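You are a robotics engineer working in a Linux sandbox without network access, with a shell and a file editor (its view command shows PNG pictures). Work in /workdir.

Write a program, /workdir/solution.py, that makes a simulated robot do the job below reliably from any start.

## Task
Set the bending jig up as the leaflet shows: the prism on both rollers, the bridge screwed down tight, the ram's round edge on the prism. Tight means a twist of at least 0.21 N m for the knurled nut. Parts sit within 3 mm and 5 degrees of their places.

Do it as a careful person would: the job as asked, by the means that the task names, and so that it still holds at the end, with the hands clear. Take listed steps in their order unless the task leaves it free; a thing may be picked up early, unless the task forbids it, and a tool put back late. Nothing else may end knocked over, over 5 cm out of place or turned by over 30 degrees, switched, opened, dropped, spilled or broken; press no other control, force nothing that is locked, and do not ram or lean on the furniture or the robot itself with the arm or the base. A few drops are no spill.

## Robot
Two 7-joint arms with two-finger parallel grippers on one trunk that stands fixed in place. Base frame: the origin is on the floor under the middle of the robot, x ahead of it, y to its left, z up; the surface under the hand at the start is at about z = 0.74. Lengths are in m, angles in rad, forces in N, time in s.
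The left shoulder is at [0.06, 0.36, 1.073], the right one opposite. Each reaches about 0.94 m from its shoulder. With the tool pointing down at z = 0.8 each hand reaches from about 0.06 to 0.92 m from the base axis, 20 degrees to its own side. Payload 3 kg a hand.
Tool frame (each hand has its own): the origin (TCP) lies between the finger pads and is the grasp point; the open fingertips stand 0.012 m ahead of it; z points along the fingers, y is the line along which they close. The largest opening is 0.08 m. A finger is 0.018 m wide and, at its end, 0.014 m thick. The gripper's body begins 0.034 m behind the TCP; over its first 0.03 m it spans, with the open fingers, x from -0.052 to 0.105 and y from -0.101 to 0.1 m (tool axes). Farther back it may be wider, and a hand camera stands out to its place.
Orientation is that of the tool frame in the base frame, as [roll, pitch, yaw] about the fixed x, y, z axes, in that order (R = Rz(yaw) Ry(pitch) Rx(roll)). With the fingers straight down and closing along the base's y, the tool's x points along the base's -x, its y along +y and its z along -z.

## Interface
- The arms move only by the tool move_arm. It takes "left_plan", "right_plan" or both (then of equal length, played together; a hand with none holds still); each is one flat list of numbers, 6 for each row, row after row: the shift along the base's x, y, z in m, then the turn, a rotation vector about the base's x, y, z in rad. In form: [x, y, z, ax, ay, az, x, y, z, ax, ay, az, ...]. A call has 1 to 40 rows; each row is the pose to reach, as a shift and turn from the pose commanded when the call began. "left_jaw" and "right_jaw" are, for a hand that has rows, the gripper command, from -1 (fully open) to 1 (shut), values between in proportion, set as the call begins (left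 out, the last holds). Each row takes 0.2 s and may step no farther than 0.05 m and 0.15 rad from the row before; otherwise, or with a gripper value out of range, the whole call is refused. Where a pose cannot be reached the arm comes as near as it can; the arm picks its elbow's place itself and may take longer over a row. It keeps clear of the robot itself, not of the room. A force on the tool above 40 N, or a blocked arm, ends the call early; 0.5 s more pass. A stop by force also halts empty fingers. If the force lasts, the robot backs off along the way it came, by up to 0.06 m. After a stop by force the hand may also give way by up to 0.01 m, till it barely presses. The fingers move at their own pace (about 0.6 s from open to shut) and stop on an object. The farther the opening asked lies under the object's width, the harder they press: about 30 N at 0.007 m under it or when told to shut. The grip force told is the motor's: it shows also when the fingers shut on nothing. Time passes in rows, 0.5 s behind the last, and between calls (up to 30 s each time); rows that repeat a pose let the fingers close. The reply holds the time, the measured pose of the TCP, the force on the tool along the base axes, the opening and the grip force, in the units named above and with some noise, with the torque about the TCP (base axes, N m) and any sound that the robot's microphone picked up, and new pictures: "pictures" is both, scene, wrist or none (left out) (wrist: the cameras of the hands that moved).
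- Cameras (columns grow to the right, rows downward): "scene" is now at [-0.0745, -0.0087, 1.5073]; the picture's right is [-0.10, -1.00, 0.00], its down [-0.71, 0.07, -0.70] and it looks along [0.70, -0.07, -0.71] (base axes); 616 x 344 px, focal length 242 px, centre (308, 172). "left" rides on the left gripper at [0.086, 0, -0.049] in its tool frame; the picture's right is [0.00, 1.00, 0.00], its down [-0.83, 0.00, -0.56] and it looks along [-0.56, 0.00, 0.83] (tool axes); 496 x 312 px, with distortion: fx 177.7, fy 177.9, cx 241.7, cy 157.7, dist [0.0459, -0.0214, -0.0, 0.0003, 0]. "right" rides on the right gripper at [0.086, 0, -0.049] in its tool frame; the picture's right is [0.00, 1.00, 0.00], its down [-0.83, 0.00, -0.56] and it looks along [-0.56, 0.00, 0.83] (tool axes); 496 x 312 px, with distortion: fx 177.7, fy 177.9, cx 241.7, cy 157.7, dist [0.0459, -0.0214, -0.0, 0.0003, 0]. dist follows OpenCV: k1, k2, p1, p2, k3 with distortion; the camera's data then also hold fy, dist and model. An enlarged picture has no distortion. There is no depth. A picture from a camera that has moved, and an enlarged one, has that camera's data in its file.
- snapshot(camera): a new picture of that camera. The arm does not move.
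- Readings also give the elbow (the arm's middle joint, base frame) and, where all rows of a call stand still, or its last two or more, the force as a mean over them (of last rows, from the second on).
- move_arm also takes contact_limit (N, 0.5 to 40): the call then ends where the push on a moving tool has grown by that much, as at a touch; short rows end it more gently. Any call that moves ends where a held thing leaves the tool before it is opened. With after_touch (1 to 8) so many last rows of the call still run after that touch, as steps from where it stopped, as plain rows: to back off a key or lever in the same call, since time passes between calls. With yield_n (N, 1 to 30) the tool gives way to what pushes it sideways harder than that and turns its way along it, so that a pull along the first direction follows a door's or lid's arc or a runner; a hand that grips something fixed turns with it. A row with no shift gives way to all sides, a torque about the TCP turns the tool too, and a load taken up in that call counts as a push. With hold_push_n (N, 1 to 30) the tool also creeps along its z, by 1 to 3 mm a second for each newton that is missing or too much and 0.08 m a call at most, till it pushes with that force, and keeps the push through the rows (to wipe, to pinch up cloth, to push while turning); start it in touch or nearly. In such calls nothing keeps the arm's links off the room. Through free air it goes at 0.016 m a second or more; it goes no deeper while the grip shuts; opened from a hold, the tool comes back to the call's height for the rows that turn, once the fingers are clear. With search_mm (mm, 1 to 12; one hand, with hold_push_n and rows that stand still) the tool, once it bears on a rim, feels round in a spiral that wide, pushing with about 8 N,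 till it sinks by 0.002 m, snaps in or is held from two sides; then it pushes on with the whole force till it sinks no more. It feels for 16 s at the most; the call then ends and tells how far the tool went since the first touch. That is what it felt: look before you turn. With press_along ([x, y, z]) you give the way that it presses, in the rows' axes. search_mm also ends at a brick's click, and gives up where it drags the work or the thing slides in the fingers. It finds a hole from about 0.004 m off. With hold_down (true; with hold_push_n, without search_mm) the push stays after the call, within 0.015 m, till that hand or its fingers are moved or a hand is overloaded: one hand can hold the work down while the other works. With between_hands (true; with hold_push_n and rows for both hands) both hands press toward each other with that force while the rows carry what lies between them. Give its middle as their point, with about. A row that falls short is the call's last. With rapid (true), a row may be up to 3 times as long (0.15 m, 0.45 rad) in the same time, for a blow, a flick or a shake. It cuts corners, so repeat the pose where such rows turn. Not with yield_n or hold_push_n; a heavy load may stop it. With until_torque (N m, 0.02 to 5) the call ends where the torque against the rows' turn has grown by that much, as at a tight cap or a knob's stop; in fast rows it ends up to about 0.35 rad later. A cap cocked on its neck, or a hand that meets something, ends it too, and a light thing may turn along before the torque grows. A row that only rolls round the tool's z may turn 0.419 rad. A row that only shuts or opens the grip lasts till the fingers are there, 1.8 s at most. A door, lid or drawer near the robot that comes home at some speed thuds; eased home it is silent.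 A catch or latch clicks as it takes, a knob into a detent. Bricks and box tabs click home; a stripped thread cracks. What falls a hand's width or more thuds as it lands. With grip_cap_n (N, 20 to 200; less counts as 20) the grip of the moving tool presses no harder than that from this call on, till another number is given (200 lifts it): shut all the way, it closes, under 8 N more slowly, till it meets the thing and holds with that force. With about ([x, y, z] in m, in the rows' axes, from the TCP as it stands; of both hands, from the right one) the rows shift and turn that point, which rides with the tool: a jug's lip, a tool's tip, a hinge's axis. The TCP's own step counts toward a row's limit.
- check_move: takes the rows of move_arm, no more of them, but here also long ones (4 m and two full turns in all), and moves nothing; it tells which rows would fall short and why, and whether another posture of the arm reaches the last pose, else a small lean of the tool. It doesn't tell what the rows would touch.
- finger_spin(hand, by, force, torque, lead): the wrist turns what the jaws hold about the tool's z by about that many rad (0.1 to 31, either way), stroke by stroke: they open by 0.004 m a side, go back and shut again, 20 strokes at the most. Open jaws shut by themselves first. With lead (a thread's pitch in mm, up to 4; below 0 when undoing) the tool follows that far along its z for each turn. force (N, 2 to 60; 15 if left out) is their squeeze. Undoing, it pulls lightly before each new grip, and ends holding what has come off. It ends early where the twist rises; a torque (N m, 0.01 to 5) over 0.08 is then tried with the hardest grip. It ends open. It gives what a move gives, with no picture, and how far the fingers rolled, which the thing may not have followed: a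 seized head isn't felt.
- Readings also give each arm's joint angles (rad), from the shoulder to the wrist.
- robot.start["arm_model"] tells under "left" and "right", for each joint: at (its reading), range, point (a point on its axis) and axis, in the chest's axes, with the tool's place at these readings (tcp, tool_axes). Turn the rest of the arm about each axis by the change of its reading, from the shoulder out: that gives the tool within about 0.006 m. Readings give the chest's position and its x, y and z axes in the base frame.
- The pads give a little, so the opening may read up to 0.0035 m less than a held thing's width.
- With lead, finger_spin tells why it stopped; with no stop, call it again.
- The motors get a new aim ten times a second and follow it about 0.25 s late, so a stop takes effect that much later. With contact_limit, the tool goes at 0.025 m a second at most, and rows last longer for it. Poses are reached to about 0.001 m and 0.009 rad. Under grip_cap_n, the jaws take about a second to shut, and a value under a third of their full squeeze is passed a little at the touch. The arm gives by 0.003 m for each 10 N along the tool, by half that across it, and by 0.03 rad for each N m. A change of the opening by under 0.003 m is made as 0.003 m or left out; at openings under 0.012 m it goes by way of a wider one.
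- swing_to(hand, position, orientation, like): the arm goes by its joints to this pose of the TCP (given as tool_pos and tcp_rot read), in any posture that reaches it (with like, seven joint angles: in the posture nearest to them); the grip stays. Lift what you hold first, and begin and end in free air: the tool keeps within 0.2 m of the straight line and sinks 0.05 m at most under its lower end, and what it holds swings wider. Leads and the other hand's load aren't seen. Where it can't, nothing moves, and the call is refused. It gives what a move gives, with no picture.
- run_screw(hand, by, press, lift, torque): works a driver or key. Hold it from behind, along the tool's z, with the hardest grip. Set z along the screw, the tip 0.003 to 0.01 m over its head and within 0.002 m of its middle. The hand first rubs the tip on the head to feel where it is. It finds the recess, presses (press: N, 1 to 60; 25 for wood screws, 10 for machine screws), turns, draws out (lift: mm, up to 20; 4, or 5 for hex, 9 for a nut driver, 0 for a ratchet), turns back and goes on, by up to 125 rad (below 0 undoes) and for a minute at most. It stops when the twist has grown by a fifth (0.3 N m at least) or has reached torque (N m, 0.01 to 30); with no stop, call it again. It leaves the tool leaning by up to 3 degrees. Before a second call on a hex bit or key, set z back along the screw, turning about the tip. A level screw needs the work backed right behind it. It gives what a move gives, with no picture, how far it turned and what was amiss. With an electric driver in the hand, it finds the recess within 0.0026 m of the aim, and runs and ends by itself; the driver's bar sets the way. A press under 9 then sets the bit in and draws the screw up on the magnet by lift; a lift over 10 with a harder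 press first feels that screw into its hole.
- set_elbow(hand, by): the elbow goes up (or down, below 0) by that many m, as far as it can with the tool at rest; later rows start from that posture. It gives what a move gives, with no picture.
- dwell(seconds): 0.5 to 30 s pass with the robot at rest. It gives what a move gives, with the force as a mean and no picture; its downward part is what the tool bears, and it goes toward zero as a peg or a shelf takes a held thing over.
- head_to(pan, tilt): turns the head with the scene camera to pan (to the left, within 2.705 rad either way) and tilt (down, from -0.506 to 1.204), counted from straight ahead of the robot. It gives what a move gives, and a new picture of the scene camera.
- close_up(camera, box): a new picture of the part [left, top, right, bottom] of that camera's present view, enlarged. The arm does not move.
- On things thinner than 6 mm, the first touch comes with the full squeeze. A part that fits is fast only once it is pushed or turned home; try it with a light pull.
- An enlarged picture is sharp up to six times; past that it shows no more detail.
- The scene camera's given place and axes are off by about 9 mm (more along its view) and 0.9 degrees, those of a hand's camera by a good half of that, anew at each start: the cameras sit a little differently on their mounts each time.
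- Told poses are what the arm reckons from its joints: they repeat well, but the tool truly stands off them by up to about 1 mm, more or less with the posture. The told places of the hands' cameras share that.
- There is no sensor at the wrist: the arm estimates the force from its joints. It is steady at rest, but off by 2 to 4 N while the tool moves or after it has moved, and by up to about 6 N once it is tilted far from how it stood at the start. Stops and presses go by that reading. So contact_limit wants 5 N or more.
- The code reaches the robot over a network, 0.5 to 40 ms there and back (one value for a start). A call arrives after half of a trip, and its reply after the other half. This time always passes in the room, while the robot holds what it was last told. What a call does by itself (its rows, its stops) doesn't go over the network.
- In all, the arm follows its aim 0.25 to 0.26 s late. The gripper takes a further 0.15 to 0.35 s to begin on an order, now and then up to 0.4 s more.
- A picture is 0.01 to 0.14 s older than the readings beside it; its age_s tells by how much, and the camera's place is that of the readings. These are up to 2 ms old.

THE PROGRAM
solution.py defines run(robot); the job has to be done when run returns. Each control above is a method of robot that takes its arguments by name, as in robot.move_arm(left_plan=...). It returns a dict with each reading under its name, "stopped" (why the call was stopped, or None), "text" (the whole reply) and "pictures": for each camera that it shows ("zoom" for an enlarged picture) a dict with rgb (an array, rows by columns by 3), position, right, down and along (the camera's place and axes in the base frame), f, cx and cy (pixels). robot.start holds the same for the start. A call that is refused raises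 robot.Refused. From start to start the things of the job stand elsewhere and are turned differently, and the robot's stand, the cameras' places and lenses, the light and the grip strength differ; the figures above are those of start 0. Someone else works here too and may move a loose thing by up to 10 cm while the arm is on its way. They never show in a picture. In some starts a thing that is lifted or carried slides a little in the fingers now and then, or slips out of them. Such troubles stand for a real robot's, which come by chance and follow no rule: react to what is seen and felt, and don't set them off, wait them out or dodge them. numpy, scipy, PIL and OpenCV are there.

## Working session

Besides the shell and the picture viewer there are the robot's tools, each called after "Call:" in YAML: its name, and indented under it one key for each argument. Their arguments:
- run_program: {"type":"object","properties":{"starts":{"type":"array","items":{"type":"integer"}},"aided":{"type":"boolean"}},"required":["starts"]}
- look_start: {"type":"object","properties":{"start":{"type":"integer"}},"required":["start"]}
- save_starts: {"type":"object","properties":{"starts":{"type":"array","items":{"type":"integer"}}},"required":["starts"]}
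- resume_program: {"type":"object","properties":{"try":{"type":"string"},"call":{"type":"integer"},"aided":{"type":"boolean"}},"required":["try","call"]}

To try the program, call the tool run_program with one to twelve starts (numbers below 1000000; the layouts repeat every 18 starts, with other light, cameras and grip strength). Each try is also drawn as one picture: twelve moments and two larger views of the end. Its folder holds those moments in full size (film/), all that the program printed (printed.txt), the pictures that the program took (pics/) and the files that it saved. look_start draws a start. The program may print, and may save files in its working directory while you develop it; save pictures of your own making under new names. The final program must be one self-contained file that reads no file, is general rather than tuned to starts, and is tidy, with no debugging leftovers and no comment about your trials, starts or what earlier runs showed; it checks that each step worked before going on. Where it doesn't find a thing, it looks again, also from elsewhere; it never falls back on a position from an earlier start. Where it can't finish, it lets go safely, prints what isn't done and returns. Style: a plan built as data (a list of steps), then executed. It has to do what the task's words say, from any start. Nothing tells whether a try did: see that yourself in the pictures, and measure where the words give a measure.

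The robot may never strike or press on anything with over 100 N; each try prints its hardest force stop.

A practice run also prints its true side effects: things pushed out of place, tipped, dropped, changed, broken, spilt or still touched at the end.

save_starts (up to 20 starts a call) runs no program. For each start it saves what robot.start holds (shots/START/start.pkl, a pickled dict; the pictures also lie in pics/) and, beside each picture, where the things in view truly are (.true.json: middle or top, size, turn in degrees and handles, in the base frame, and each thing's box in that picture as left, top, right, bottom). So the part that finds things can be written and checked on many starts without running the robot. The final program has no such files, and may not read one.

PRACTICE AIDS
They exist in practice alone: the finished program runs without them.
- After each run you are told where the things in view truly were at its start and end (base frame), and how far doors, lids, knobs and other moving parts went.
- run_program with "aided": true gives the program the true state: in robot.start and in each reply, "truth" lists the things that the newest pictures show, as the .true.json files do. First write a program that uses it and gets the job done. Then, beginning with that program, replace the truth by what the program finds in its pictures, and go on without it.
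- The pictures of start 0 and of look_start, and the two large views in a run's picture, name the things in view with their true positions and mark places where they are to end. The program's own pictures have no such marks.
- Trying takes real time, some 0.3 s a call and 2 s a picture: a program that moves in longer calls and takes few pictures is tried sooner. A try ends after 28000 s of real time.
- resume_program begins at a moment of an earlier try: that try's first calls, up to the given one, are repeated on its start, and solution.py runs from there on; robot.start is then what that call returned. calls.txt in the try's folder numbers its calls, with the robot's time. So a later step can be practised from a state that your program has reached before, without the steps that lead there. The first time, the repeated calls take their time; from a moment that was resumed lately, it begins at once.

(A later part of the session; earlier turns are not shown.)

```bash
cd /workdir; ls; wc -l src/*; cat src/a_*.py src/b_*.py
```

```text
base_dev.py
build.sh
dev.py
dev.sh
exp.sh
mont.py
pics
runs
shots
solution.py
src
start0
tmp
  476 src/a_geom.py
  173 src/b_models.py
  193 src/c_find.py
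  297 src/d_arm.py
  236 src/e_choose.py
  265 src/f_look.py
  347 src/g_job.py
 1987 total
import contextlib
import heapq
import itertools
from functools import cached_property, lru_cache
from typing import NamedTuple

import cv2
import numpy as np
from scipy.optimize import least_squares
from scipy.spatial import ConvexHull
from scipy.spatial.transform import Rotation

HANDS = ("left", "right")
X, Y, Z = np.eye(3)
LEVEL = 0.74
RANGE = np.array([[0.2, -0.62], [1.12, 0.62]])
deg = np.radians


# ---------------------------------------------------------------- frames

def frame(p=(0, 0, 0), R=None):
    T = np.eye(4)
    T[:3, 3] = p
    if R is not None:
        T[:3, :3] = R
    return T


def rot(vector):
    return cv2.Rodrigues(np.asarray(vector, float))[0]


def rotvec(R):
    return Rotation.from_matrix(R[:3, :3]).as_rotvec()


def turn(axis, angle):
    return frame(R=rot(np.multiply(axis, angle)))


def shift(x=0.0, y=0.0, z=0.0):
    return frame((x, y, z))


def twist(v):
    return frame(v[:3], rot(v[3:]))


def inv(T):
    return frame(-T[:3, :3].T @ T[:3, 3], T[:3, :3].T)


def apply(T, points):
    return np.asarray(points, float) @ T[:3, :3].T + T[:3, 3]


def unit(v):
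    return v / np.maximum(np.linalg.norm(v, axis=-1, keepdims=True), 1e-12)


def heading(v):
    return np.arctan2(v[1], v[0])


def angle_between(a, b):
    return np.arccos(np.clip(unit(a) @ unit(b), -1, 1))


def apart(A, B):
    """Distance and angle between two frames."""
    return np.linalg.norm(A[:3, 3] - B[:3, 3]), np.linalg.norm(rotvec(A[:3, :3] @ B[:3, :3].T))


def between(A, B, s):
    w = rotvec(B[:3, :3] @ A[:3, :3].T)
    return frame(A[:3, 3] + s * (B[:3, 3] - A[:3, 3]), rot(s * w) @ A[:3, :3])


DOWN = frame(R=np.diag([-1.0, 1.0, -1.0]))


def tool_pose(p, yaw=0.0, lean=(0, 0, 0)):
    """The tool with its fingers down, leant by a rotation vector and then turned about the vertical."""
    return frame(p, rot(yaw * Z) @ rot(lean)) @ DOWN


def yaw_and_lean(T):
    R = (T @ DOWN)[:3, :3]
    lean = unit(np.cross(Z, R[:, 2])) * angle_between(Z, R[:, 2])
    yaw = heading((rot(-lean) @ R)[:, 0])
    return yaw, rot(-yaw * Z) @ lean


def line(A, B, step=0.04):
    distance, angle = apart(A, B)
    n = int(max(distance / step, angle / 0.13)) + 1
    return [between(A, B, (i + 1) / n) for i in range(n)]


def raised(T, z):
    return shift(z=z - T[2, 3]) @ T


# ---------------------------------------------------------------- shapes

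def ring(radius, z, n=16):
    a = np.arange(n) * 2 * np.pi / n
    return np.c_[radius * np.cos(a), radius * np.sin(a), np.full(n, z)]


def corners(xs, ys, zs):
    return np.array(list(itertools.product(xs, ys, zs)), float)


class Shape:
    """Convex solids, which hide and collide, and the lines that a camera sees of them."""

    def __init__(self):
        self.solids, self.tips, self.lines, self.seams, self.circles, self.cones = [], [], [], [], [], []

    def solid(self, points, drawn=True):
        hull = ConvexHull(points)
        _, first, face = np.unique(np.round(hull.equations, 5) + 0.0, axis=0, return_index=True,
                                   return_inverse=True)
        self.solids.append((hull.equations[first], hull.points[hull.simplices]))
        self.tips.append(hull.points[hull.vertices])
        for i, (corner, others) in enumerate(zip(hull.simplices, hull.neighbors)):
            for k, j in enumerate(others):
                ends, normals = hull.points[np.delete(corner, k)], hull.equations[[i, j], :3]
                if drawn and j > i and normals[0] @ normals[1] < 0.8:
                    self.lines.append(ends)
                elif drawn and j > i and normals[0] @ normals[1] < 0.999:
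                    self.seams.append((ends, normals))
        return self

    def box(self, xs, ys, zs, drawn=True):
        return self.solid(corners(xs, ys, zs), drawn)

    def round(self, profile, at=np.eye(4), drawn=True, rims=None):
        """A convex solid of revolution about the z of `at`, from (radius, z) pairs."""
        self.solid(apply(at, np.vstack([ring(r, z) for r, z in profile])), False)
        if drawn:
            self.circles += [(at, r, z) for i, (r, z) in enumerate(profile) if rims is None or i in rims]
            self.cones += [(at, a[0], a[1], b[1]) for a, b in zip(profile, profile[1:]) if a[0] == b[0]]
        return self

    def circle(self, radius, z, at=np.eye(4)):
        self.circles.append((at, radius, z))
        return self

    def polyline(self, points):
        self.lines += [np.array(pair, float) for pair in zip(points, points[1:])]
        return self

    @cached_property
    def vertices(self):
        return np.vstack(self.tips)

    @cached_property
    def bounds(self):
        return np.array([self.vertices.min(axis=0), self.vertices.max(axis=0)])

    @cached_property
    def middle(self):
        return self.bounds.mean(axis=0)

    @cached_property
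    def hull(self):
        return corners(*self.bounds.T)

    @cached_property
    def planes(self):
        sizes = [len(p) for p, _ in self.solids]
        return np.vstack([p for p, _ in self.solids]), np.cumsum([0] + sizes[:-1])

    @cached_property
    def skin(self):
        """Points all over the surface."""
        points, step = [], max(0.003, np.ptp(self.bounds, axis=0).max() / 50)
        for a, b, c in np.vstack([t for _, t in self.solids]):
            a, b, c = max(((a, b, c), (b, c, a), (c, a, b)), key=lambda t: -np.linalg.norm(t[1] - t[2]))
            nu, nv = (int(np.linalg.norm(d) / step * 1.5) + 2 for d in (b - a, c - b))
            u, v = np.mgrid[0:1:nu * 1j, 0:1:nv * 1j].reshape(2, -1, 1)
            points.append(a + u * (b - a) + u * v * (c - b))
        points = np.vstack(points)
        return np.vstack([self.vertices, points[np.unique(np.round(points / step), axis=0, return_index=True)[1]]])

    def distance(self, points):
        """A lower bound of each point's distance; below zero inside."""
        planes, starts = self.planes
        return np.maximum.reduceat(points @ planes[:, :3].T + planes[:, 3], starts, axis=1).min(axis=1)

    def hides(self, eye, points, inset=0.0004):
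        """Which points have a solid between them and the eye."""
        planes, starts = self.planes
        near = planes[:, :3] @ eye + planes[:, 3] + inset
        far = points @ planes[:, :3].T + planes[:, 3] + inset
        t = near / np.where(near == far, 1e-12, near - far)
        enter = np.where(near > 0, np.where(far > 0, 2.0, t), 0.0)
        leave = np.where((near <= 0) & (far > 0), t, 1.0)
        return (np.maximum.reduceat(enter, starts, axis=1) < np.minimum.reduceat(leave, starts, axis=1)).any(axis=1)

    def outline(self, eye, step):
        """Points and directions of the lines that are seen from the eye."""
        lines, points, ways = list(self.lines), [], []
        lines += [ends for ends, normals in self.seams if np.prod(normals @ (eye - ends[0])) < 0]
        for at, r, z0, z1 in self.cones:
            e = apply(inv(at), eye)
            spread = np.arccos(min(1.0, r / max(np.hypot(e[0], e[1]), 1e-9)))
            for a in (heading(e) - spread, heading(e) + spread):
                lines.append(apply(at, [[r * np.cos(a), r * np.sin(a), z] for z in (z0, z1)]))
        for a, b in lines:
            n = int(np.linalg.norm(b - a) / step)
            points.append(a + (b - a) * (np.arange(n)[:, None] + 0.5) / max(n, 1))
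            ways.append(np.tile(unit(b - a), (n, 1)))
        for at, r, z in self.circles:
            rim = ring(r, z, max(6, int(2 * np.pi * r / step)))
            points.append(apply(at, rim))
            ways.append(unit(np.cross(Z, rim)) @ at[:3, :3].T)
        points, ways = np.vstack(points), np.vstack(ways)
        seen = ~self.hides(eye, points) if self.solids else np.ones(len(points), bool)
        return points[seen], ways[seen]


# ---------------------------------------------------------------- pictures

class Mount:
    """How a camera truly sits, against its told place, and the tint that it gives the table."""

    def __init__(self):
        self.pose, self.table = np.eye(4), np.zeros(3)


class View:
    """A picture with its camera's geometry, and the means to enlarge it round some points."""

    def __init__(self, picture, mount, closer=None):
        self.rgb = np.asarray(picture["rgb"])
        self.smooth = cv2.GaussianBlur(self.rgb.astype(np.float32), (0, 0), 0.7)
        axes = np.column_stack([picture[k] for k in ("right", "down", "along")])
        self.told = frame(picture["position"], Rotation.from_matrix(axes).as_matrix())
        self.mount, self.tool, self.hand, self.closer = mount, None, [], closer
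        self.focal = np.array([picture["f"], picture.get("fy", picture["f"])])
        self.centre = np.array([picture["cx"], picture["cy"]]) - 0.5
        self.dist = picture.get("dist", (0.0, 0.0))[:2]
        self.size = np.array(self.rgb.shape[1::-1])

    @property
    def pose(self):
        return self.told @ self.mount.pose

    def project(self, points):
        q = apply(inv(self.pose), points)
        xy = q[..., :2] / np.maximum(q[..., 2:], 1e-3)
        r2 = np.minimum((xy ** 2).sum(axis=-1, keepdims=True), 3.0)
        return xy * (1 + self.dist[0] * r2 + self.dist[1] * r2 ** 2) * self.focal + self.centre

    def rays(self, pixels):
        bent = xy = (np.asarray(pixels, float) - self.centre) / self.focal
        for _ in range(6):
            r2 = np.minimum((xy ** 2).sum(axis=-1, keepdims=True), 3.0)
            xy = bent / (1 + self.dist[0] * r2 + self.dist[1] * r2 ** 2)
        return np.concatenate([xy, np.ones_like(xy[..., :1])], axis=-1) @ self.pose[:3, :3].T

    def on_level(self, pixels, z):
        rays, eye = self.rays(pixels), self.pose[:3, 3]
        return eye + rays * (z - eye[2]) / np.minimum(rays[..., 2:], -1e-3)

    def inside(self, pixels, border=2):
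        return ((pixels > border) & (pixels < self.size - 1 - border)).all(axis=-1)

    def tints(self, pixels):
        """Red and blue against green, and brightness: all as logarithms, and against the table's."""
        light = np.log(self.sample(pixels) + 2)
        return light @ np.array([[1, 0, 1 / 3], [-1, -1, 1 / 3], [0, 1, 1 / 3]]) - self.mount.table

    def pixel_size(self, point):
        return max(apply(inv(self.pose), point)[2], 0.03) / self.focal[0]

    def sample(self, pixels, image=None):
        flat = pixels.astype(np.float32).reshape(len(pixels), -1, 2)
        image = self.smooth if image is None else image
        values = cv2.remap(image, flat, None, cv2.INTER_LINEAR, borderMode=cv2.BORDER_REPLICATE)
        return values.reshape(pixels.shape[:-1] + image.shape[2:])


class Camera:
    def __init__(self, robot, name):
        self.robot, self.name, self.mount = robot, name, Mount()
        self.whole = View(robot.start["pictures"][name], self.mount)
        pixels = self.whole.project(corners(np.linspace(*RANGE[:, 0], 60), np.linspace(*RANGE[:, 1], 100), (LEVEL,)))
        tints = self.whole.tints(pixels[self.whole.inside(pixels)])
        pallor = tints[:, 0] + tints[:, 1]
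        self.mount.table = np.median(tints[pallor < np.percentile(pallor, 15) + 0.05], axis=0)

    def take(self, points=None, told=None):
        """A new picture: all that the camera sees, or enlarged round the points."""
        if points is None:
            return View(self.robot.snapshot(camera=self.name)["pictures"][self.name], self.mount, self.take)
        if told is not None:
            self.whole.told = told
        full = self.whole.size
        pixels = np.clip(self.whole.project(points), 0, full)
        size = full * np.clip(((np.ptp(pixels, axis=0) + 8) / full).max(), 1 / 5, 1)
        corner = np.clip((pixels.min(axis=0) + pixels.max(axis=0) - size) / 2, 0, full - size)
        box = [int(round(v)) for v in (*corner, *(corner + size))]
        return View(self.robot.close_up(camera=self.name, box=box)["pictures"]["zoom"], self.mount, self.take)


class Thing:
    def __init__(self, kind, shape, pose):
        self.kind, self.shape, self.pose = kind, shape, pose
        self.seat, self.views = None, []

    @property
    def place(self):
        return self.pose[:3, 3]

    @property
    def middle(self):
        return apply(self.pose, self.shape.middle)

    @property
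    def hull(self):
        return apply(self.pose, self.shape.hull)

    @property
    def surroundings(self):
        return self.middle + 1.3 * (self.hull - self.middle)

    @property
    def bottom(self):
        return apply(self.pose, self.shape.vertices)[:, 2].min()

    @property
    def aloft(self):
        """Whether it lies higher than anything but the jig could hold it."""
        return self.bottom > LEVEL + 0.03

    def at(self, pose):
        return Thing(self.kind, self.shape, pose)

    def distance(self, points):
        return self.shape.distance(apply(inv(self.pose), points))

    def hides(self, eye, points, inset=-0.001):
        back = inv(self.pose)
        return self.shape.hides(apply(back, eye), apply(back, points), inset)


class Seated(Thing):
    """A part that sits in the jig, and so goes with it."""

    def __init__(self, kind, jig, seat):
        self.kind, self.shape, self.jig, self.seat = kind, SHAPES[kind], jig, seat

    @property
    def pose(self):
        return self.jig.pose @ self.seat


class Edges:
    """A thing's lines in a view, and the picture's steps of colour across them."""

    def __init__(self, view, thing, reach, screens=(), spacing=5):
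        self.view, self.thing = view, thing
        eye = view.pose[:3, 3]
        self.scale = view.pixel_size(thing.place)
        points, ways = thing.shape.outline(apply(inv(thing.pose), eye), spacing * self.scale)
        world = apply(thing.pose, points)
        pixels = view.project(world)
        along = view.project(apply(thing.pose, points + 1e-4 * ways)) - pixels
        keep = view.inside(pixels, 3) & (np.linalg.norm(along, axis=1) > 0.25e-4 / self.scale)
        if thing.kind == "ram":
            keep &= world[:, 2] > LEVEL + 0.008  # steel mirrors the table, so its lowest lines don't show
        for screen in screens:
            if screen is not thing and keep.any():
                keep[keep] = ~screen.hides(eye, world[keep])
        self.points, self.pixels, along = points[keep], pixels[keep], unit(along[keep])
        self.normals = along[:, ::-1] * (1, -1)
        self.reach = int(np.clip(reach / self.scale, 3, 120))
        self.steps = np.zeros((0, 2 * self.reach + 1))
        if keep.any():
            across = np.arange(-self.reach - 1, self.reach + 2)[None, :, None] * self.normals[:, None]
            colour = sum(view.sample(self.pixels[:, None] + across + k * along[:, None]) for k in (-1.5, 0, 1.5)) / 3
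            light = 40 + colour.mean(axis=2)
            change = np.linalg.norm(colour[:, 2:] - colour[:, :-2], axis=2) / light[:, 1:-1]
            self.steps = change / (change + 0.1)

    def offsets(self):
        """How far each line has moved across itself since the picture was sampled, in pixels."""
        moved = self.view.project(apply(self.thing.pose, self.points)) - self.pixels
        return (moved * self.normals).sum(axis=1)

    def nearest(self, offsets, width):
        """The likeliest step near each offset, and its weight."""
        s = self.steps
        peak = (s[:, 1:-1] >= s[:, :-2]) & (s[:, 1:-1] > s[:, 2:]) & (s[:, 1:-1] > 0.25)
        bend = np.minimum(s[:, :-2] - 2 * s[:, 1:-1] + s[:, 2:], -1e-6)
        where = np.arange(1 - self.reach, self.reach) + np.clip(0.5 * (s[:, :-2] - s[:, 2:]) / bend, -0.5, 0.5)
        weight = peak * s[:, 1:-1] ** 2 / (1 + ((where - offsets[:, None]) / width) ** 2) ** 2
        best = np.arange(len(s)), weight.argmax(axis=1)
        return where[best], weight[best]

    def borne_out(self):
        """Which of the lines' points lie on a step of the picture."""
        if not len(self.points):
            return []
        offsets, width = self.offsets(), max(1.2, 0.0005 / self.scale)
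        where, weight = self.nearest(offsets, width)
        return (weight > 0) & (np.abs(where - offsets) < width)


def supports(edges):
    """For each view, the share of the lines that it bears out."""
    points = [np.concatenate([e.borne_out() for e in same]) for _, same in itertools.groupby(edges, lambda e: e.view)]
    return [float(p.sum() / max(len(p), 1)) for p in points]


class Freedom:
    """Ways in which a pose may change: twists in the frame `about`, scaled to what is expected."""

    def __init__(self, owner, spread, about=None):
        self.owner, self.first = owner, owner.pose.copy()
        self.about = self.first if about is None else about
        self.twists = np.diag(np.asarray(spread, float))[np.flatnonzero(spread)]
        self.value = np.zeros(len(self.twists))

    def set(self, value):
        self.value = np.array(value, float)
        self.owner.pose = self.about @ twist(self.value @ self.twists) @ inv(self.about) @ self.first


def slopes(edges, freedoms):
    """The offsets of all lines, and how they change with each freedom."""
    base, columns = np.concatenate([e.offsets() for e in edges]), []
    for freedom in freedoms:
        value = freedom.value
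        for step in 0.01 * np.eye(len(value)):
            freedom.set(value + step)
            columns.append((np.concatenate([e.offsets() for e in edges]) - base) / 0.01)
        freedom.set(value)
    return base, np.column_stack(columns)


def fit(pairs, freedoms, widths=(0.002, 0.001, 0.0005, 0.0003)):
    """Moves the poses till the lines of each (view, thing, screens) lie on the picture's; gives their edges."""
    for width in widths:
        edges = [Edges(view, thing, 3 * width, screens) for view, thing, screens in pairs]
        used = [e for e in edges if len(e.points)]
        for _ in range(4 if used else 0):
            base, J = slopes(used, freedoms)
            parts = np.split(base, np.cumsum([len(e.points) for e in used])[:-1])
            found = [e.nearest(o, max(0.8, width / e.scale)) for e, o in zip(used, parts)]
            where, weight = (np.concatenate(v) for v in zip(*found))
            value = np.concatenate([f.value for f in freedoms])
            JW = J.T * weight * 0.1
            value += np.linalg.solve(JW @ J + np.eye(len(value)), JW @ (where - base) - value)
            for f, v in zip(freedoms, np.split(value, np.cumsum([len(f.value) for f in freedoms])[:-1])):
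                f.set(v)
    return edges


def best_fit(pairs, freedom, starts, widths, least=0.0):
    """The best of some fits from within a freedom's spread; it gives up if the first has less support than `least`."""
    results = []
    for k, start in enumerate(np.random.default_rng(0).uniform(-1, 1, (starts, len(freedom.value)))):
        freedom.set(start * (k > 0))
        support = supports(fit(pairs, [freedom], widths))
        results.append((np.mean(support) - 0.004 * freedom.value @ freedom.value, freedom.value, support))
        if min(support) > 0.9 or (k == 0 and max(support) < least):
            break
    _, value, support = max(results, key=lambda r: r[0])
    freedom.set(value)
    return support


# ---------------------------------------------------------------- the things of the job
# Each lies in its own frame with z up from its underside. The jig's x runs along the prism, its y along the bridge.

POST_Y, SPAN_X, CHANNEL_Y = 0.048, 0.05, -0.035
ROLLER_Z, PRISM_Z, BRIDGE_Z, NUT_Z, RAM_Z, STUD_Z = 0.0348, 0.0445, 0.1043, 0.1223, 0.0845, 0.14
CAMERA = frame((0.086, 0, -0.0485), rot(-0.5975 * Y) @ rot(np.pi / 2 * Z))


def rectangle(x, y, z):
    return [(-x, -y, z), (x, -y, z), (x, y, z), (-x, y, z), (-x, -y, z)]


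def jig_shape():
    s = Shape().box((-0.095, 0.095), (-0.065, 0.065), (0, 0.016))
    for k in (-1, 1):
        post, x = shift(y=k * POST_Y), k * SPAN_X
        s.round([(0.0089, 0.016), (0.0089, BRIDGE_Z)], post, rims=[1])
        s.round([(0.005, BRIDGE_Z), (0.005, 0.1213)], post, rims=[0])
        s.round([(0.004, 0.1213), (0.004, 0.138), (0.003, STUD_Z)], post, rims=[2])
        s.box((x - 0.004, x + 0.004), (-0.024, 0.024), (0.016, 0.034))
        for j in (-1, 1):
            s.box((x - 0.011, x + 0.011), (j * 0.0308, j * 0.034), (0.016, 0.042))
            s.box((x - 0.011, x + 0.011), (j * 0.024, j * 0.0308), (0.016, 0.034))
            for i in (-1, 1):
                s.box((x + i * 0.0056, x + i * 0.011), (j * 0.024, j * 0.0308), (0.034, 0.042))
        for px, py in ((0.072, 0.024), (0.072, -0.024), (0.084, 0)):
            s.round([(0.003, 0.016), (0.003, 0.0527), (0.0012, 0.0543)], shift(k * px, py), rims=[1])
    return s


def board_shape():
    s = Shape().box((-0.07, 0.07), (-0.075, 0.075), (0, 0.0078))
    for y in (CHANNEL_Y - 0.022, CHANNEL_Y + 0.022):
        s.box((-0.055, 0.055), (y - 0.003, y + 0.003), (0.0078, 0.0157))
        for x in (-0.038, -0.022, 0.022, 0.038):
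            s.box((x - 0.002, x + 0.002), (y - 0.003, y + 0.003), (0.0157, 0.02), drawn=False)
    for x in (-0.03, 0.03):
        s.round([(0.003, 0.0078), (0.003, 0.015)], shift(x, 0.045))
    return s


def roller_shape(sides=True):
    profile, at = [(0.0045, -0.03), (0.005, -0.0294), (0.005, 0.0294), (0.0045, 0.03)], shift(z=0.005) @ turn(X, np.pi / 2)
    s = Shape().round(profile, at)
    s.cones *= sides
    return s


def bridge_shape():
    s = Shape().box((-0.016, 0.016), (-0.063, 0.063), (0, 0.018))
    for z in (0, 0.018):
        s.polyline(rectangle(0.008, 0.0226, z)).circle(0.0054, z, shift(y=POST_Y)).circle(0.0054, z, shift(y=-POST_Y))
    return s


def ram_shape():
    nose = [(0.005 * np.cos(a), 0.005 - 0.005 * np.sin(a)) for a in np.linspace(0.2, np.pi / 2, 5)]
    side = [(k * x, z) for x, z in [(0.0068, 0.062), (0.0068, 0.012)] + nose for k in (-1, 1)]
    s = Shape().solid(np.array([(x, y, z) for x, z in side for y in (-0.0218, 0.0218)]))
    return s.round([(0.012, 0.062), (0.012, 0.0743), (0.009, 0.0773)])


def nut_shape():
    s = Shape().round([(0.0138, 0.005), (0.0138, 0.015)]).round([(0.008, 0), (0.008, 0.005)], rims=[0])
    return s.circle(0.0042, 0.015).circle(0.0042, 0)


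SHAPES = {
    "jig": jig_shape(),
    "board": board_shape(),
    "holder": Shape().box((-0.025, 0.025), (-0.04, 0.04), (0, 0.028)).polyline(rectangle(0.008, 0.023, 0.028)),
    "leaflet": Shape().solid(np.vstack([corners((-0.21, 0.21), (-0.094, 0.094), (0,)),
                                        corners((-0.21, 0.21), (0,), (0.265,))])),
    "roller": roller_shape(),
    "prism": Shape().box((-0.08, 0.08), (-0.02, 0.02), (0, 0.04)),
    "bridge": bridge_shape(),
    "nut": nut_shape(),
    "ram": ram_shape(),
}


def body_shape():
    """The gripper without its fingers, in the tool's frame."""
    s = Shape().solid(np.vstack([corners((-0.016, 0.016), (-0.095, 0.095), (-0.034,)),
                                 corners((-0.02, 0.02), (-0.101, 0.101), (-0.04, -0.1))]), False)
    s.box((-0.052, -0.028), (-0.016, 0.016), (-0.081, -0.044), False)
    s.solid(apply(CAMERA, corners((-0.015, 0.015), (-0.014, 0.014), (-0.028, 0.002))), False)
    s.solid(np.vstack([corners((0.025,), (-0.006, 0.006), (-0.104, -0.088)),
                       corners((0.08,), (-0.006, 0.006), (-0.08, -0.064))]), False)
    s.round([(0.032, -0.11), (0.032, -0.09)], drawn=False).round([(0.045, -0.19), (0.045, -0.11)], drawn=False)
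    return s.box((-0.022, 0.022), (-0.104, 0.104), (-0.14, -0.1), False)


@lru_cache(64)
def finger_shape(gap):
    """Both fingers at an opening; the lines are the dark pads' edges that the hand's camera sees."""
    s, g = Shape(), gap / 2
    for k in (-1, 1):
        inner, root, outer = k * (g + np.array([0.0005, 0.008, 0.0089]))
        s.box((-0.0088, 0.0088), (k * g, k * (g + 0.0142)), (-0.006, 0.012), False)
        s.solid(np.vstack([corners((-0.0088, 0.0088), (root, k * (g + 0.0142)), (-0.006,)),
                           corners((-0.0105, 0.0105), (k * (g + 0.01), k * (g + 0.026)), (-0.023, -0.034))]), False)
        s.polyline([(0.0088, inner, 0.0087), (0.0088, outer, 0.0087), (0.0088, outer, -0.006)])
        s.polyline([(x, y, -0.0061) for x, y in ((0.0088, inner), (0.0088, root), (-0.0088, root), (-0.0088, inner))])
    return s


BODY = body_shape()
PALM = Shape().box((-0.016, 0.016), (-0.095, 0.095), (-0.05, -0.034), False)


class Handling(NamedTuple):
    """How a part is held and put in."""
    holds: list  # points between the pads, each with the line along which they close and the part's width there
    makeshifts: list  # more of them, only good for moving it on the table
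    presses: list  # points over which fingertips may bear on it to slide it
    alike: list  # the turns that leave the part as it was
    back: float  # how far the tool's origin stays behind the point that is held
    entry: float  # how high over its seat it is clear of the jig
    release: float = 0.0  # how high over its seat it is let go
    press: float = 0.004  # how much farther the hand goes to feel it bear
    rest: float = 0.0  # how high over its seat it then stays

    @property
    def rise(self):
        return self.entry - self.release + 0.012


def spins(axis, step, through=(0, 0, 0)):
    return np.array([frame(through) @ turn(axis, a) @ inv(frame(through)) for a in deg(np.arange(0, 360, step))])


def products(first, second):
    return (np.asarray(first)[:, None] @ np.asarray(second)[None]).reshape(-1, 4, 4)


HANDLING = {
    "roller": Handling(holds=[((0, 0, 0.005), T[:3, 0], 0.01) for T in spins(Y, 10)[:18]],
                       makeshifts=[((x, 0, 0.005), Y, 0.06) for x in (0, -0.006, 0.006)]
                       + [((0, y, 0.005), T[:3, 0], 0.01) for y in (-0.02, 0.02) for T in spins(Y, 20)[:9]],
                       presses=[(0, 0, 0.005)], alike=products(spins(Z, 180), spins(Y, 10, (0, 0, 0.005))),
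                       back=0.0085, entry=0.013),
    "prism": Handling(holds=[((x, 0, 0.02), Y, 0.04) for x in (-0.031, 0.031)], makeshifts=[((0, 0, 0.02), Y, 0.04)],
                      presses=corners((0, -0.045, 0.045), (0,), (0.02,)), alike=spins(Z, 180),
                      back=0.008, entry=0.016),
    "bridge": Handling(holds=[((0, y, 0.009), X, 0.032) for y in (0, -0.012, 0.012)],
                       makeshifts=[((0, y, 0.009), X, 0.032) for y in (-0.03, 0.03)],
                       presses=corners((0,), (-0.034, 0.034, -0.056, 0.056), (0.009,)), alike=spins(Z, 180),
                       back=0.007, entry=0.041),
    "nut": Handling(holds=[((0, 0, 0.01), T[:3, 0], 0.0276) for T in spins(Z, 15)[:12]], makeshifts=[],
                    presses=[(0, 0, 0.01)], alike=spins(Z, 15),
                    back=0.005, entry=0.0225, release=0.0082, rest=0.0075),
    "ram": Handling(holds=[((0, 0, 0.0608), Y, 0.0436)], makeshifts=[((0, 0, z), Y, 0.0436) for z in (0.025, 0.042)],
                    presses=corners((0,), (0, -0.01, 0.01), (0.033,)), alike=spins(Z, 180),
                    back=0.0035, entry=0.044, release=0.0035, press=0.0),
}


TURNS = {"nut": spins(Z, 1), "roller": products(spins(Z, 180), spins(Y, 1, (0, 0, 0.005)))}
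THIN = {"bridge": Z, "ram": X}


def on_edge(part):
    """Whether a flat part stands on a narrow side."""
    return part.kind in THIN and abs(part.pose[2, :3] @ THIN[part.kind]) < 0.3


def aligned(kind, pose, like):
    """Of the poses in which a thing looks the same, the one that is turned least from another."""
    poses = pose @ TURNS.get(kind, spins(Z, 180))
    return poses[np.argmax((poses[:, :3, :3] * like[:3, :3]).sum(axis=(1, 2)))]
```

```bash
cd /workdir; cat src/d_*.py
```

```text
# ---------------------------------------------------------------- the arm's links

class Chain:
    """An arm's joints, from the model that the robot tells."""

    def __init__(self, start, hand):
        model = start["arm_model"][hand]
        chest = frame(start["chest position"], np.transpose(start["chest axes"]))
        self.at = np.array(model["at"], float)
        self.low, self.high = np.transpose(model["range"])
        self.axes = unit(np.array(model["axis"], float)) @ chest[:3, :3].T
        self.points = apply(chest, model["point"])
        self.tool = chest @ frame(model["tcp"], Rotation.from_matrix(np.transpose(model["tool_axes"])).as_matrix())
        self.shoulder = self.points[1]
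        elbow, wrist, flange = self.points[3], self.points[5], apply(self.tool, -0.207 * Z)
        back = self.axes[4] * np.sign(self.axes[4] @ (elbow - wrist))
        balls = [(3, elbow, 0.085), (5, flange, 0.055), (5, wrist, 0.055), (5, apply(self.tool, -0.24 * Z), 0.05)]
        balls += [(4, wrist + s * back, 0.065) for s in (0.17, 0.24, 0.31)]
        balls += [(4, wrist + s * back + k * self.axes[5], 0.05) for s in (0, 0.08) for k in (-0.07, 0.07)]
        self.links, self.centres, self.radii = (np.array(v) for v in zip(*balls))
        self.sideways = max(0.7, (np.abs(self.centres[:, 1]) + self.radii).max() + 0.04)

    def moves(self, q):
        """How each link has moved from the model's posture."""
        moves, T = [], np.eye(4)
        for axis, point, angle in zip(self.axes, self.points, q - self.at):
            R = rot(axis * angle)
            T = T @ frame(point - R @ point, R)
            moves.append(T)
        return np.array(moves)

    def pose(self, q):
        return self.moves(q)[-1] @ self.tool

    def balls(self, q):
        moves = self.moves(q)[self.links]
        return np.einsum("nij,nj->ni", moves[:, :3, :3], self.centres) + moves[:, :3, 3]

    def slack(self, q):
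        return np.minimum(q - self.low, self.high - q)

    def solve(self, q, goal, rounds=12, ease=0.0):
        """The joints nearest to q for a pose of the tool, or None; `ease` draws them away from their stops."""
        q = np.array(q, float)
        for i in range(rounds):
            moves = self.moves(q)
            T = moves[-1] @ self.tool
            error = np.r_[goal[:3, 3] - T[:3, 3], 0.3 * cv2.Rodrigues(goal[:3, :3] @ T[:3, :3].T)[0].ravel()]
            easing = ease and i < rounds - 8
            if np.linalg.norm(error) < 2e-4 and not easing:
                return q
            axes = np.einsum("nij,nj->ni", moves[:, :3, :3], self.axes)
            points = np.einsum("nij,nj->ni", moves[:, :3, :3], self.points) + moves[:, :3, 3]
            J = np.hstack([np.cross(axes, T[:3, 3] - points), 0.3 * axes]).T
            drift = ease * (np.exp(2 * (self.low - q)) - np.exp(2 * (q - self.high))) if easing else np.zeros(7)
            for _ in range(2):
                step = drift + J.T @ np.linalg.solve(J @ J.T + 1e-4 * np.eye(6), error - J @ drift)
                stuck = (self.slack(q) < 1e-6) & (self.slack(q + step) < 0)
                if not stuck.any():
                    break
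                J[:, stuck] = 0
            q = np.clip(q + step / max(1, np.abs(step).max() / 0.4), self.low, self.high)
        return None

    def follow(self, q, poses):
        """The joints along a row of poses, or None where the arm can't keep to it."""
        path = []
        for pose in poses:
            last, q = q, self.solve(q, pose)
            if q is None or np.abs(q - last).max() > 0.6:
                return None
            path.append(q)
        return path

    def eased(self, q, pose):
        """Joints that lie farther from their stops, or None, and their pose: the given one, lifted into free air."""
        pose = raised(pose, max(pose[2, 3], LEVEL + 0.22))
        if abs(q[0]) + abs(q[2]) > np.pi:  # the same place of the elbow, with the shoulder turned back
            q = np.r_[q[0] - np.pi * np.sign(q[0]), -q[1], q[2] - np.pi * np.sign(q[2]), q[3:]]
        return self.solve(q, pose, rounds=60, ease=0.5), pose

    def span(self, poses):
        """How far from the shoulder the wrist has to be, at the least."""
        way = poses[..., :3, 3] - self.shoulder
        along = (way * poses[..., :3, 2]).sum(axis=-1)
        return np.hypot(along - 0.207, np.linalg.norm(np.cross(way, poses[..., :3, 2]), axis=-1) - 0.088)


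# ---------------------------------------------------------------- keeping clear

class Room:
    """The table's top and the things that are known on it."""

    def __init__(self):
        self.area, self.things, self.jig = RANGE, [], None

    def loose(self, kind):
        return [t for t in self.things if t.kind == kind and t.seat is None]

    def besides(self, thing):
        return [t for t in self.things if t is not thing]

    def taken(self, thing, skip=None):
        """Whether another of its kind is already known to lie there."""
        return any(t.kind == thing.kind and np.linalg.norm(t.middle - thing.middle) < 0.015 for t in self.besides(skip))

    def seated(self, kind):
        return [t for t in self.things if t.kind == kind and t.seat is not None]

    def swap(self, thing, new):
        self.things[self.things.index(thing)] = new
        return new

    def clearance(self, tool, parts, skip=(), most=0.02):
        """How near the parts that ride with the tool come to the table and the things."""
        for part in parts:
            pose = tool @ part.pose
            tips, (low, high) = apply(pose, part.shape.vertices), part.shape.bounds
            most = min(most, tips[:, 2].min() - LEVEL)
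            for thing in self.things:
                T, berth = inv(pose) @ thing.pose, 0.005 * (thing.kind == "leaflet")
                hull, reach = apply(T, thing.shape.hull), most + berth
                if thing in skip or (hull.min(axis=0) > high + reach).any() or (hull.max(axis=0) < low - reach).any():
                    continue
                points = apply(T, thing.shape.skin)
                points = points[((points > low - reach) & (points < high + reach)).all(axis=1)]
                if len(points):
                    most = min(most, part.shape.distance(points).min() - berth, thing.distance(tips).min() - berth)
                if most < 0:
                    return most
        return most

    def admits(self, chain, q):
        """Whether the arm's links keep off the table, the things and the sides."""
        centres, radii = chain.balls(q), chain.radii + 0.01
        if (centres[:, 2] - radii < LEVEL).any() or (np.abs(centres[:, 1]) + radii > chain.sideways).any():
            return False
        return all((thing.distance(centres) > radii).all() for thing in self.things)

    def follow(self, chain, q, poses):
        """The joints at the end of a row of poses, or None where the arm can't keep to it with room to spare."""
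        path = chain.follow(q, poses)
        fine = path and all(chain.slack(p).min() > 0.03 and p[3] > 0.62 and self.admits(chain, p) for p in path)
        return path[-1] if fine else None


def hand_parts(gap, load=None):
    """What rides with the tool, in its frame."""
    parts = [Thing("hand", BODY, np.eye(4)), Thing("fingers", finger_shape(round(gap, 4)), np.eye(4))]
    return parts + [load] * (load is not None)


def glide(A, B, extra_turns):
    """Poses from A to B that turn about the vertical the short way round, and by some full turns more."""
    (yaw, lean), (yaw_b, lean_b) = yaw_and_lean(A), yaw_and_lean(B)
    by = (yaw_b - yaw + np.pi) % (2 * np.pi) - np.pi + 2 * np.pi * extra_turns
    n = int(max(apart(A, B)[0] / 0.04, np.hypot(by, 1.2 * np.linalg.norm(lean_b - lean)) / 0.125)) + 1
    return [tool_pose(A[:3, 3] + s * (B[:3, 3] - A[:3, 3]), yaw + s * by, lean + s * (lean_b - lean))
            for s in np.arange(1, n + 1) / n]


def route(room, chain, q, start, goal, parts):
    """A way up, across and down that keeps clear, with the joints at its end; None if there is none."""
    def clear(poses, margin):
        return all(room.clearance(T, parts, most=margin) >= margin for T in poses)

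    def high(poses):
        return all(apply(T @ p.pose, p.shape.vertices)[:, 2].min() > LEVEL + 0.05 for T in poses for p in parts)

    lower, upper = sorted((start[2, 3], goal[2, 3]))
    levels = [z for z in LEVEL + np.array([0.1, 0.15, 0.2, 0.25, 0.31]) if z > lower + 0.01]
    for z in sorted(levels + [lower, upper], key=lambda z: (z < upper, abs(z - upper))):
        A, B = raised(start, z), raised(goal, z)
        up, descent = (line(start, A) if z != start[2, 3] else []), (line(B, goal, 0.02) if z != goal[2, 3] else [])
        if not (high([A, B]) and clear([A, B], 0.01)):
            continue
        if not clear(descent, 0.002):
            return None
        top = room.follow(chain, q, up) if up else q
        if top is None:
            continue
        for inward in (0, 0.12):
            for turns in sorted((0, -1, 1), key=lambda k: len(glide(A, B, k)))[:2]:
                across = glide(A, B, turns)
                bulge = inward * np.sin(np.linspace(0, np.pi, len(across) + 1)[1:])
                across = [shift(-b) @ T for b, T in zip(bulge, across)]
                across = [T for P, Q in zip([A] + across, across) for T in line(P, Q, 0.048)]
                end = room.follow(chain, top, across + descent)
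                if end is not None and high(across) and clear(across, 0.01):
                    return up + across + descent, end
    return None


# ---------------------------------------------------------------- driving an arm

class Trouble(Exception):
    """A step didn't come out as meant."""


class Arm:
    def __init__(self, robot, hand, room):
        self.robot, self.hand, self.room = robot, hand, room
        self.chain, self.camera = Chain(robot.start, hand), Camera(robot, hand)
        self.side = 1 if hand == "left" else -1
        self.rest = tool_pose((0.42, 0.5 * self.side, LEVEL + 0.28))
        self.bias, self.jig, self.load, self.width = np.zeros(3), None, None, 0.0
        self.note(robot.start)
        self.aim = self.reading

    def note(self, reply):
        told = {key[len(self.hand) + 1:]: value for key, value in reply.items() if key.startswith(self.hand)}
        self.reading = frame(told["tool_pos"], Rotation.from_euler("xyz", told["tcp_rot"]).as_matrix())
        self.q, self.gap, self.stop = np.array(told["joint angles"]), told["finger_gap"], reply["stopped"]
        self.force, self.torque = np.array(told["wrist_force"]), np.array(told["torque"])

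    @property
    def pose(self):
        return frame(self.bias) @ self.reading

    @property
    def wanted(self):
        return frame(self.bias) @ self.aim

    @property
    def holds(self):
        return self.gap > self.width - 0.006

    def move(self, poses, gap=None, **options):
        """Plays the poses as rows; tells whether the last one was reached."""
        poses = [frame(-self.bias) @ T for T in poses]
        if gap is not None:
            options[self.hand + "_jaw"] = float(np.clip(1 - gap / 0.04, -1, 1))
        if apart(self.aim, poses[0])[0] > 0.045 or apart(self.aim, poses[0])[1] > 0.14:
            poses = line(self.aim, poses[0])[:-1] + poses
        for i in range(0, len(poses), 40):
            start, some = self.aim, poses[i:i + 40]
            rows = np.array([np.r_[T[:3, 3] - start[:3, 3], rotvec(T[:3, :3] @ start[:3, :3].T)] for T in some])
            for last, row in zip(rows[:, 3:], rows[1:, 3:]):
                if last @ row < -4:
                    row -= 2 * np.pi * unit(row)
            self.note(self.robot.move_arm(**{self.hand + "_plan": np.ravel(rows).tolist()}, **options))
            self.aim = some[-1]
            if self.stop and "on the row's line" in self.stop:
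                way = unit(self.aim[:3, 3] - start[:3, 3])
                self.aim = frame(way * (way @ (self.reading - self.aim)[:3, 3])) @ self.aim
            distance, angle = apart(self.aim, self.reading)
            if distance > 0.0025 or angle > 0.025 or (self.stop and "measured one" in self.stop):
                self.aim = self.reading
            if self.stop or distance > 0.006 or angle > 0.06:
                return False
        return True

    def go(self, goal, step=0.02, seen=None, **options):
        """Goes straight to the goal; told where the tool was seen to be, it makes up for that too."""
        goal = goal if seen is None else goal @ inv(seen) @ self.wanted
        return self.move(line(self.wanted, goal, step), **options)

    def jaws(self, gap):
        """Opens or shuts the fingers, and waits for them."""
        self.move([self.wanted], gap)

    def travel(self, goal, gap=None):
        """Goes up, across and down to the goal, with what the hand holds."""
        for fresh in (False, True):
            way = route(self.room, self.chain, self.q, self.pose, goal, hand_parts(max(self.gap, gap or 0), self.load))
            if way:
                if not self.move(way[0] + [goal], gap):
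                    raise Trouble(f"the {self.hand} arm stopped on its way ({self.stop})")
                return
            if not fresh:
                self.relax()
        raise Trouble(f"the {self.hand} arm has no clear way")

    def relax(self):
        """Brings the joints away from their stops, with the tool in free air."""
        q, pose = self.chain.eased(self.q, self.pose)
        if self.move(line(self.pose, pose), contact_limit=15) and q is not None:
            angles = Rotation.from_matrix(pose[:3, :3]).as_euler("xyz")
            with contextlib.suppress(self.robot.Refused):
                self.note(self.robot.swing_to(hand=self.hand, position=pose[:3, 3].tolist(),
                                              orientation=angles.tolist(), like=q.tolist()))
                self.aim = self.reading

    def park(self):
        if apart(self.pose, self.rest)[0] > 0.02:
            self.travel(self.rest)

    def look(self, points=None):
        """A picture of the hand's camera, which also tells the tool's place more truly than the readings do."""
        view = self.camera.take(points, self.pose @ CAMERA)
        tool = view.told @ inv(CAMERA)
        view.hand = [Thing("fingers", shape, tool) for shape in (finger_shape(round(self.gap, 4)), PALM)]
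        self.bias += (0.5 if self.bias.any() else 1) * (tool[:3, 3] - self.pose[:3, 3])
        view.tool, view.closer = tool, self.look
        return view
```

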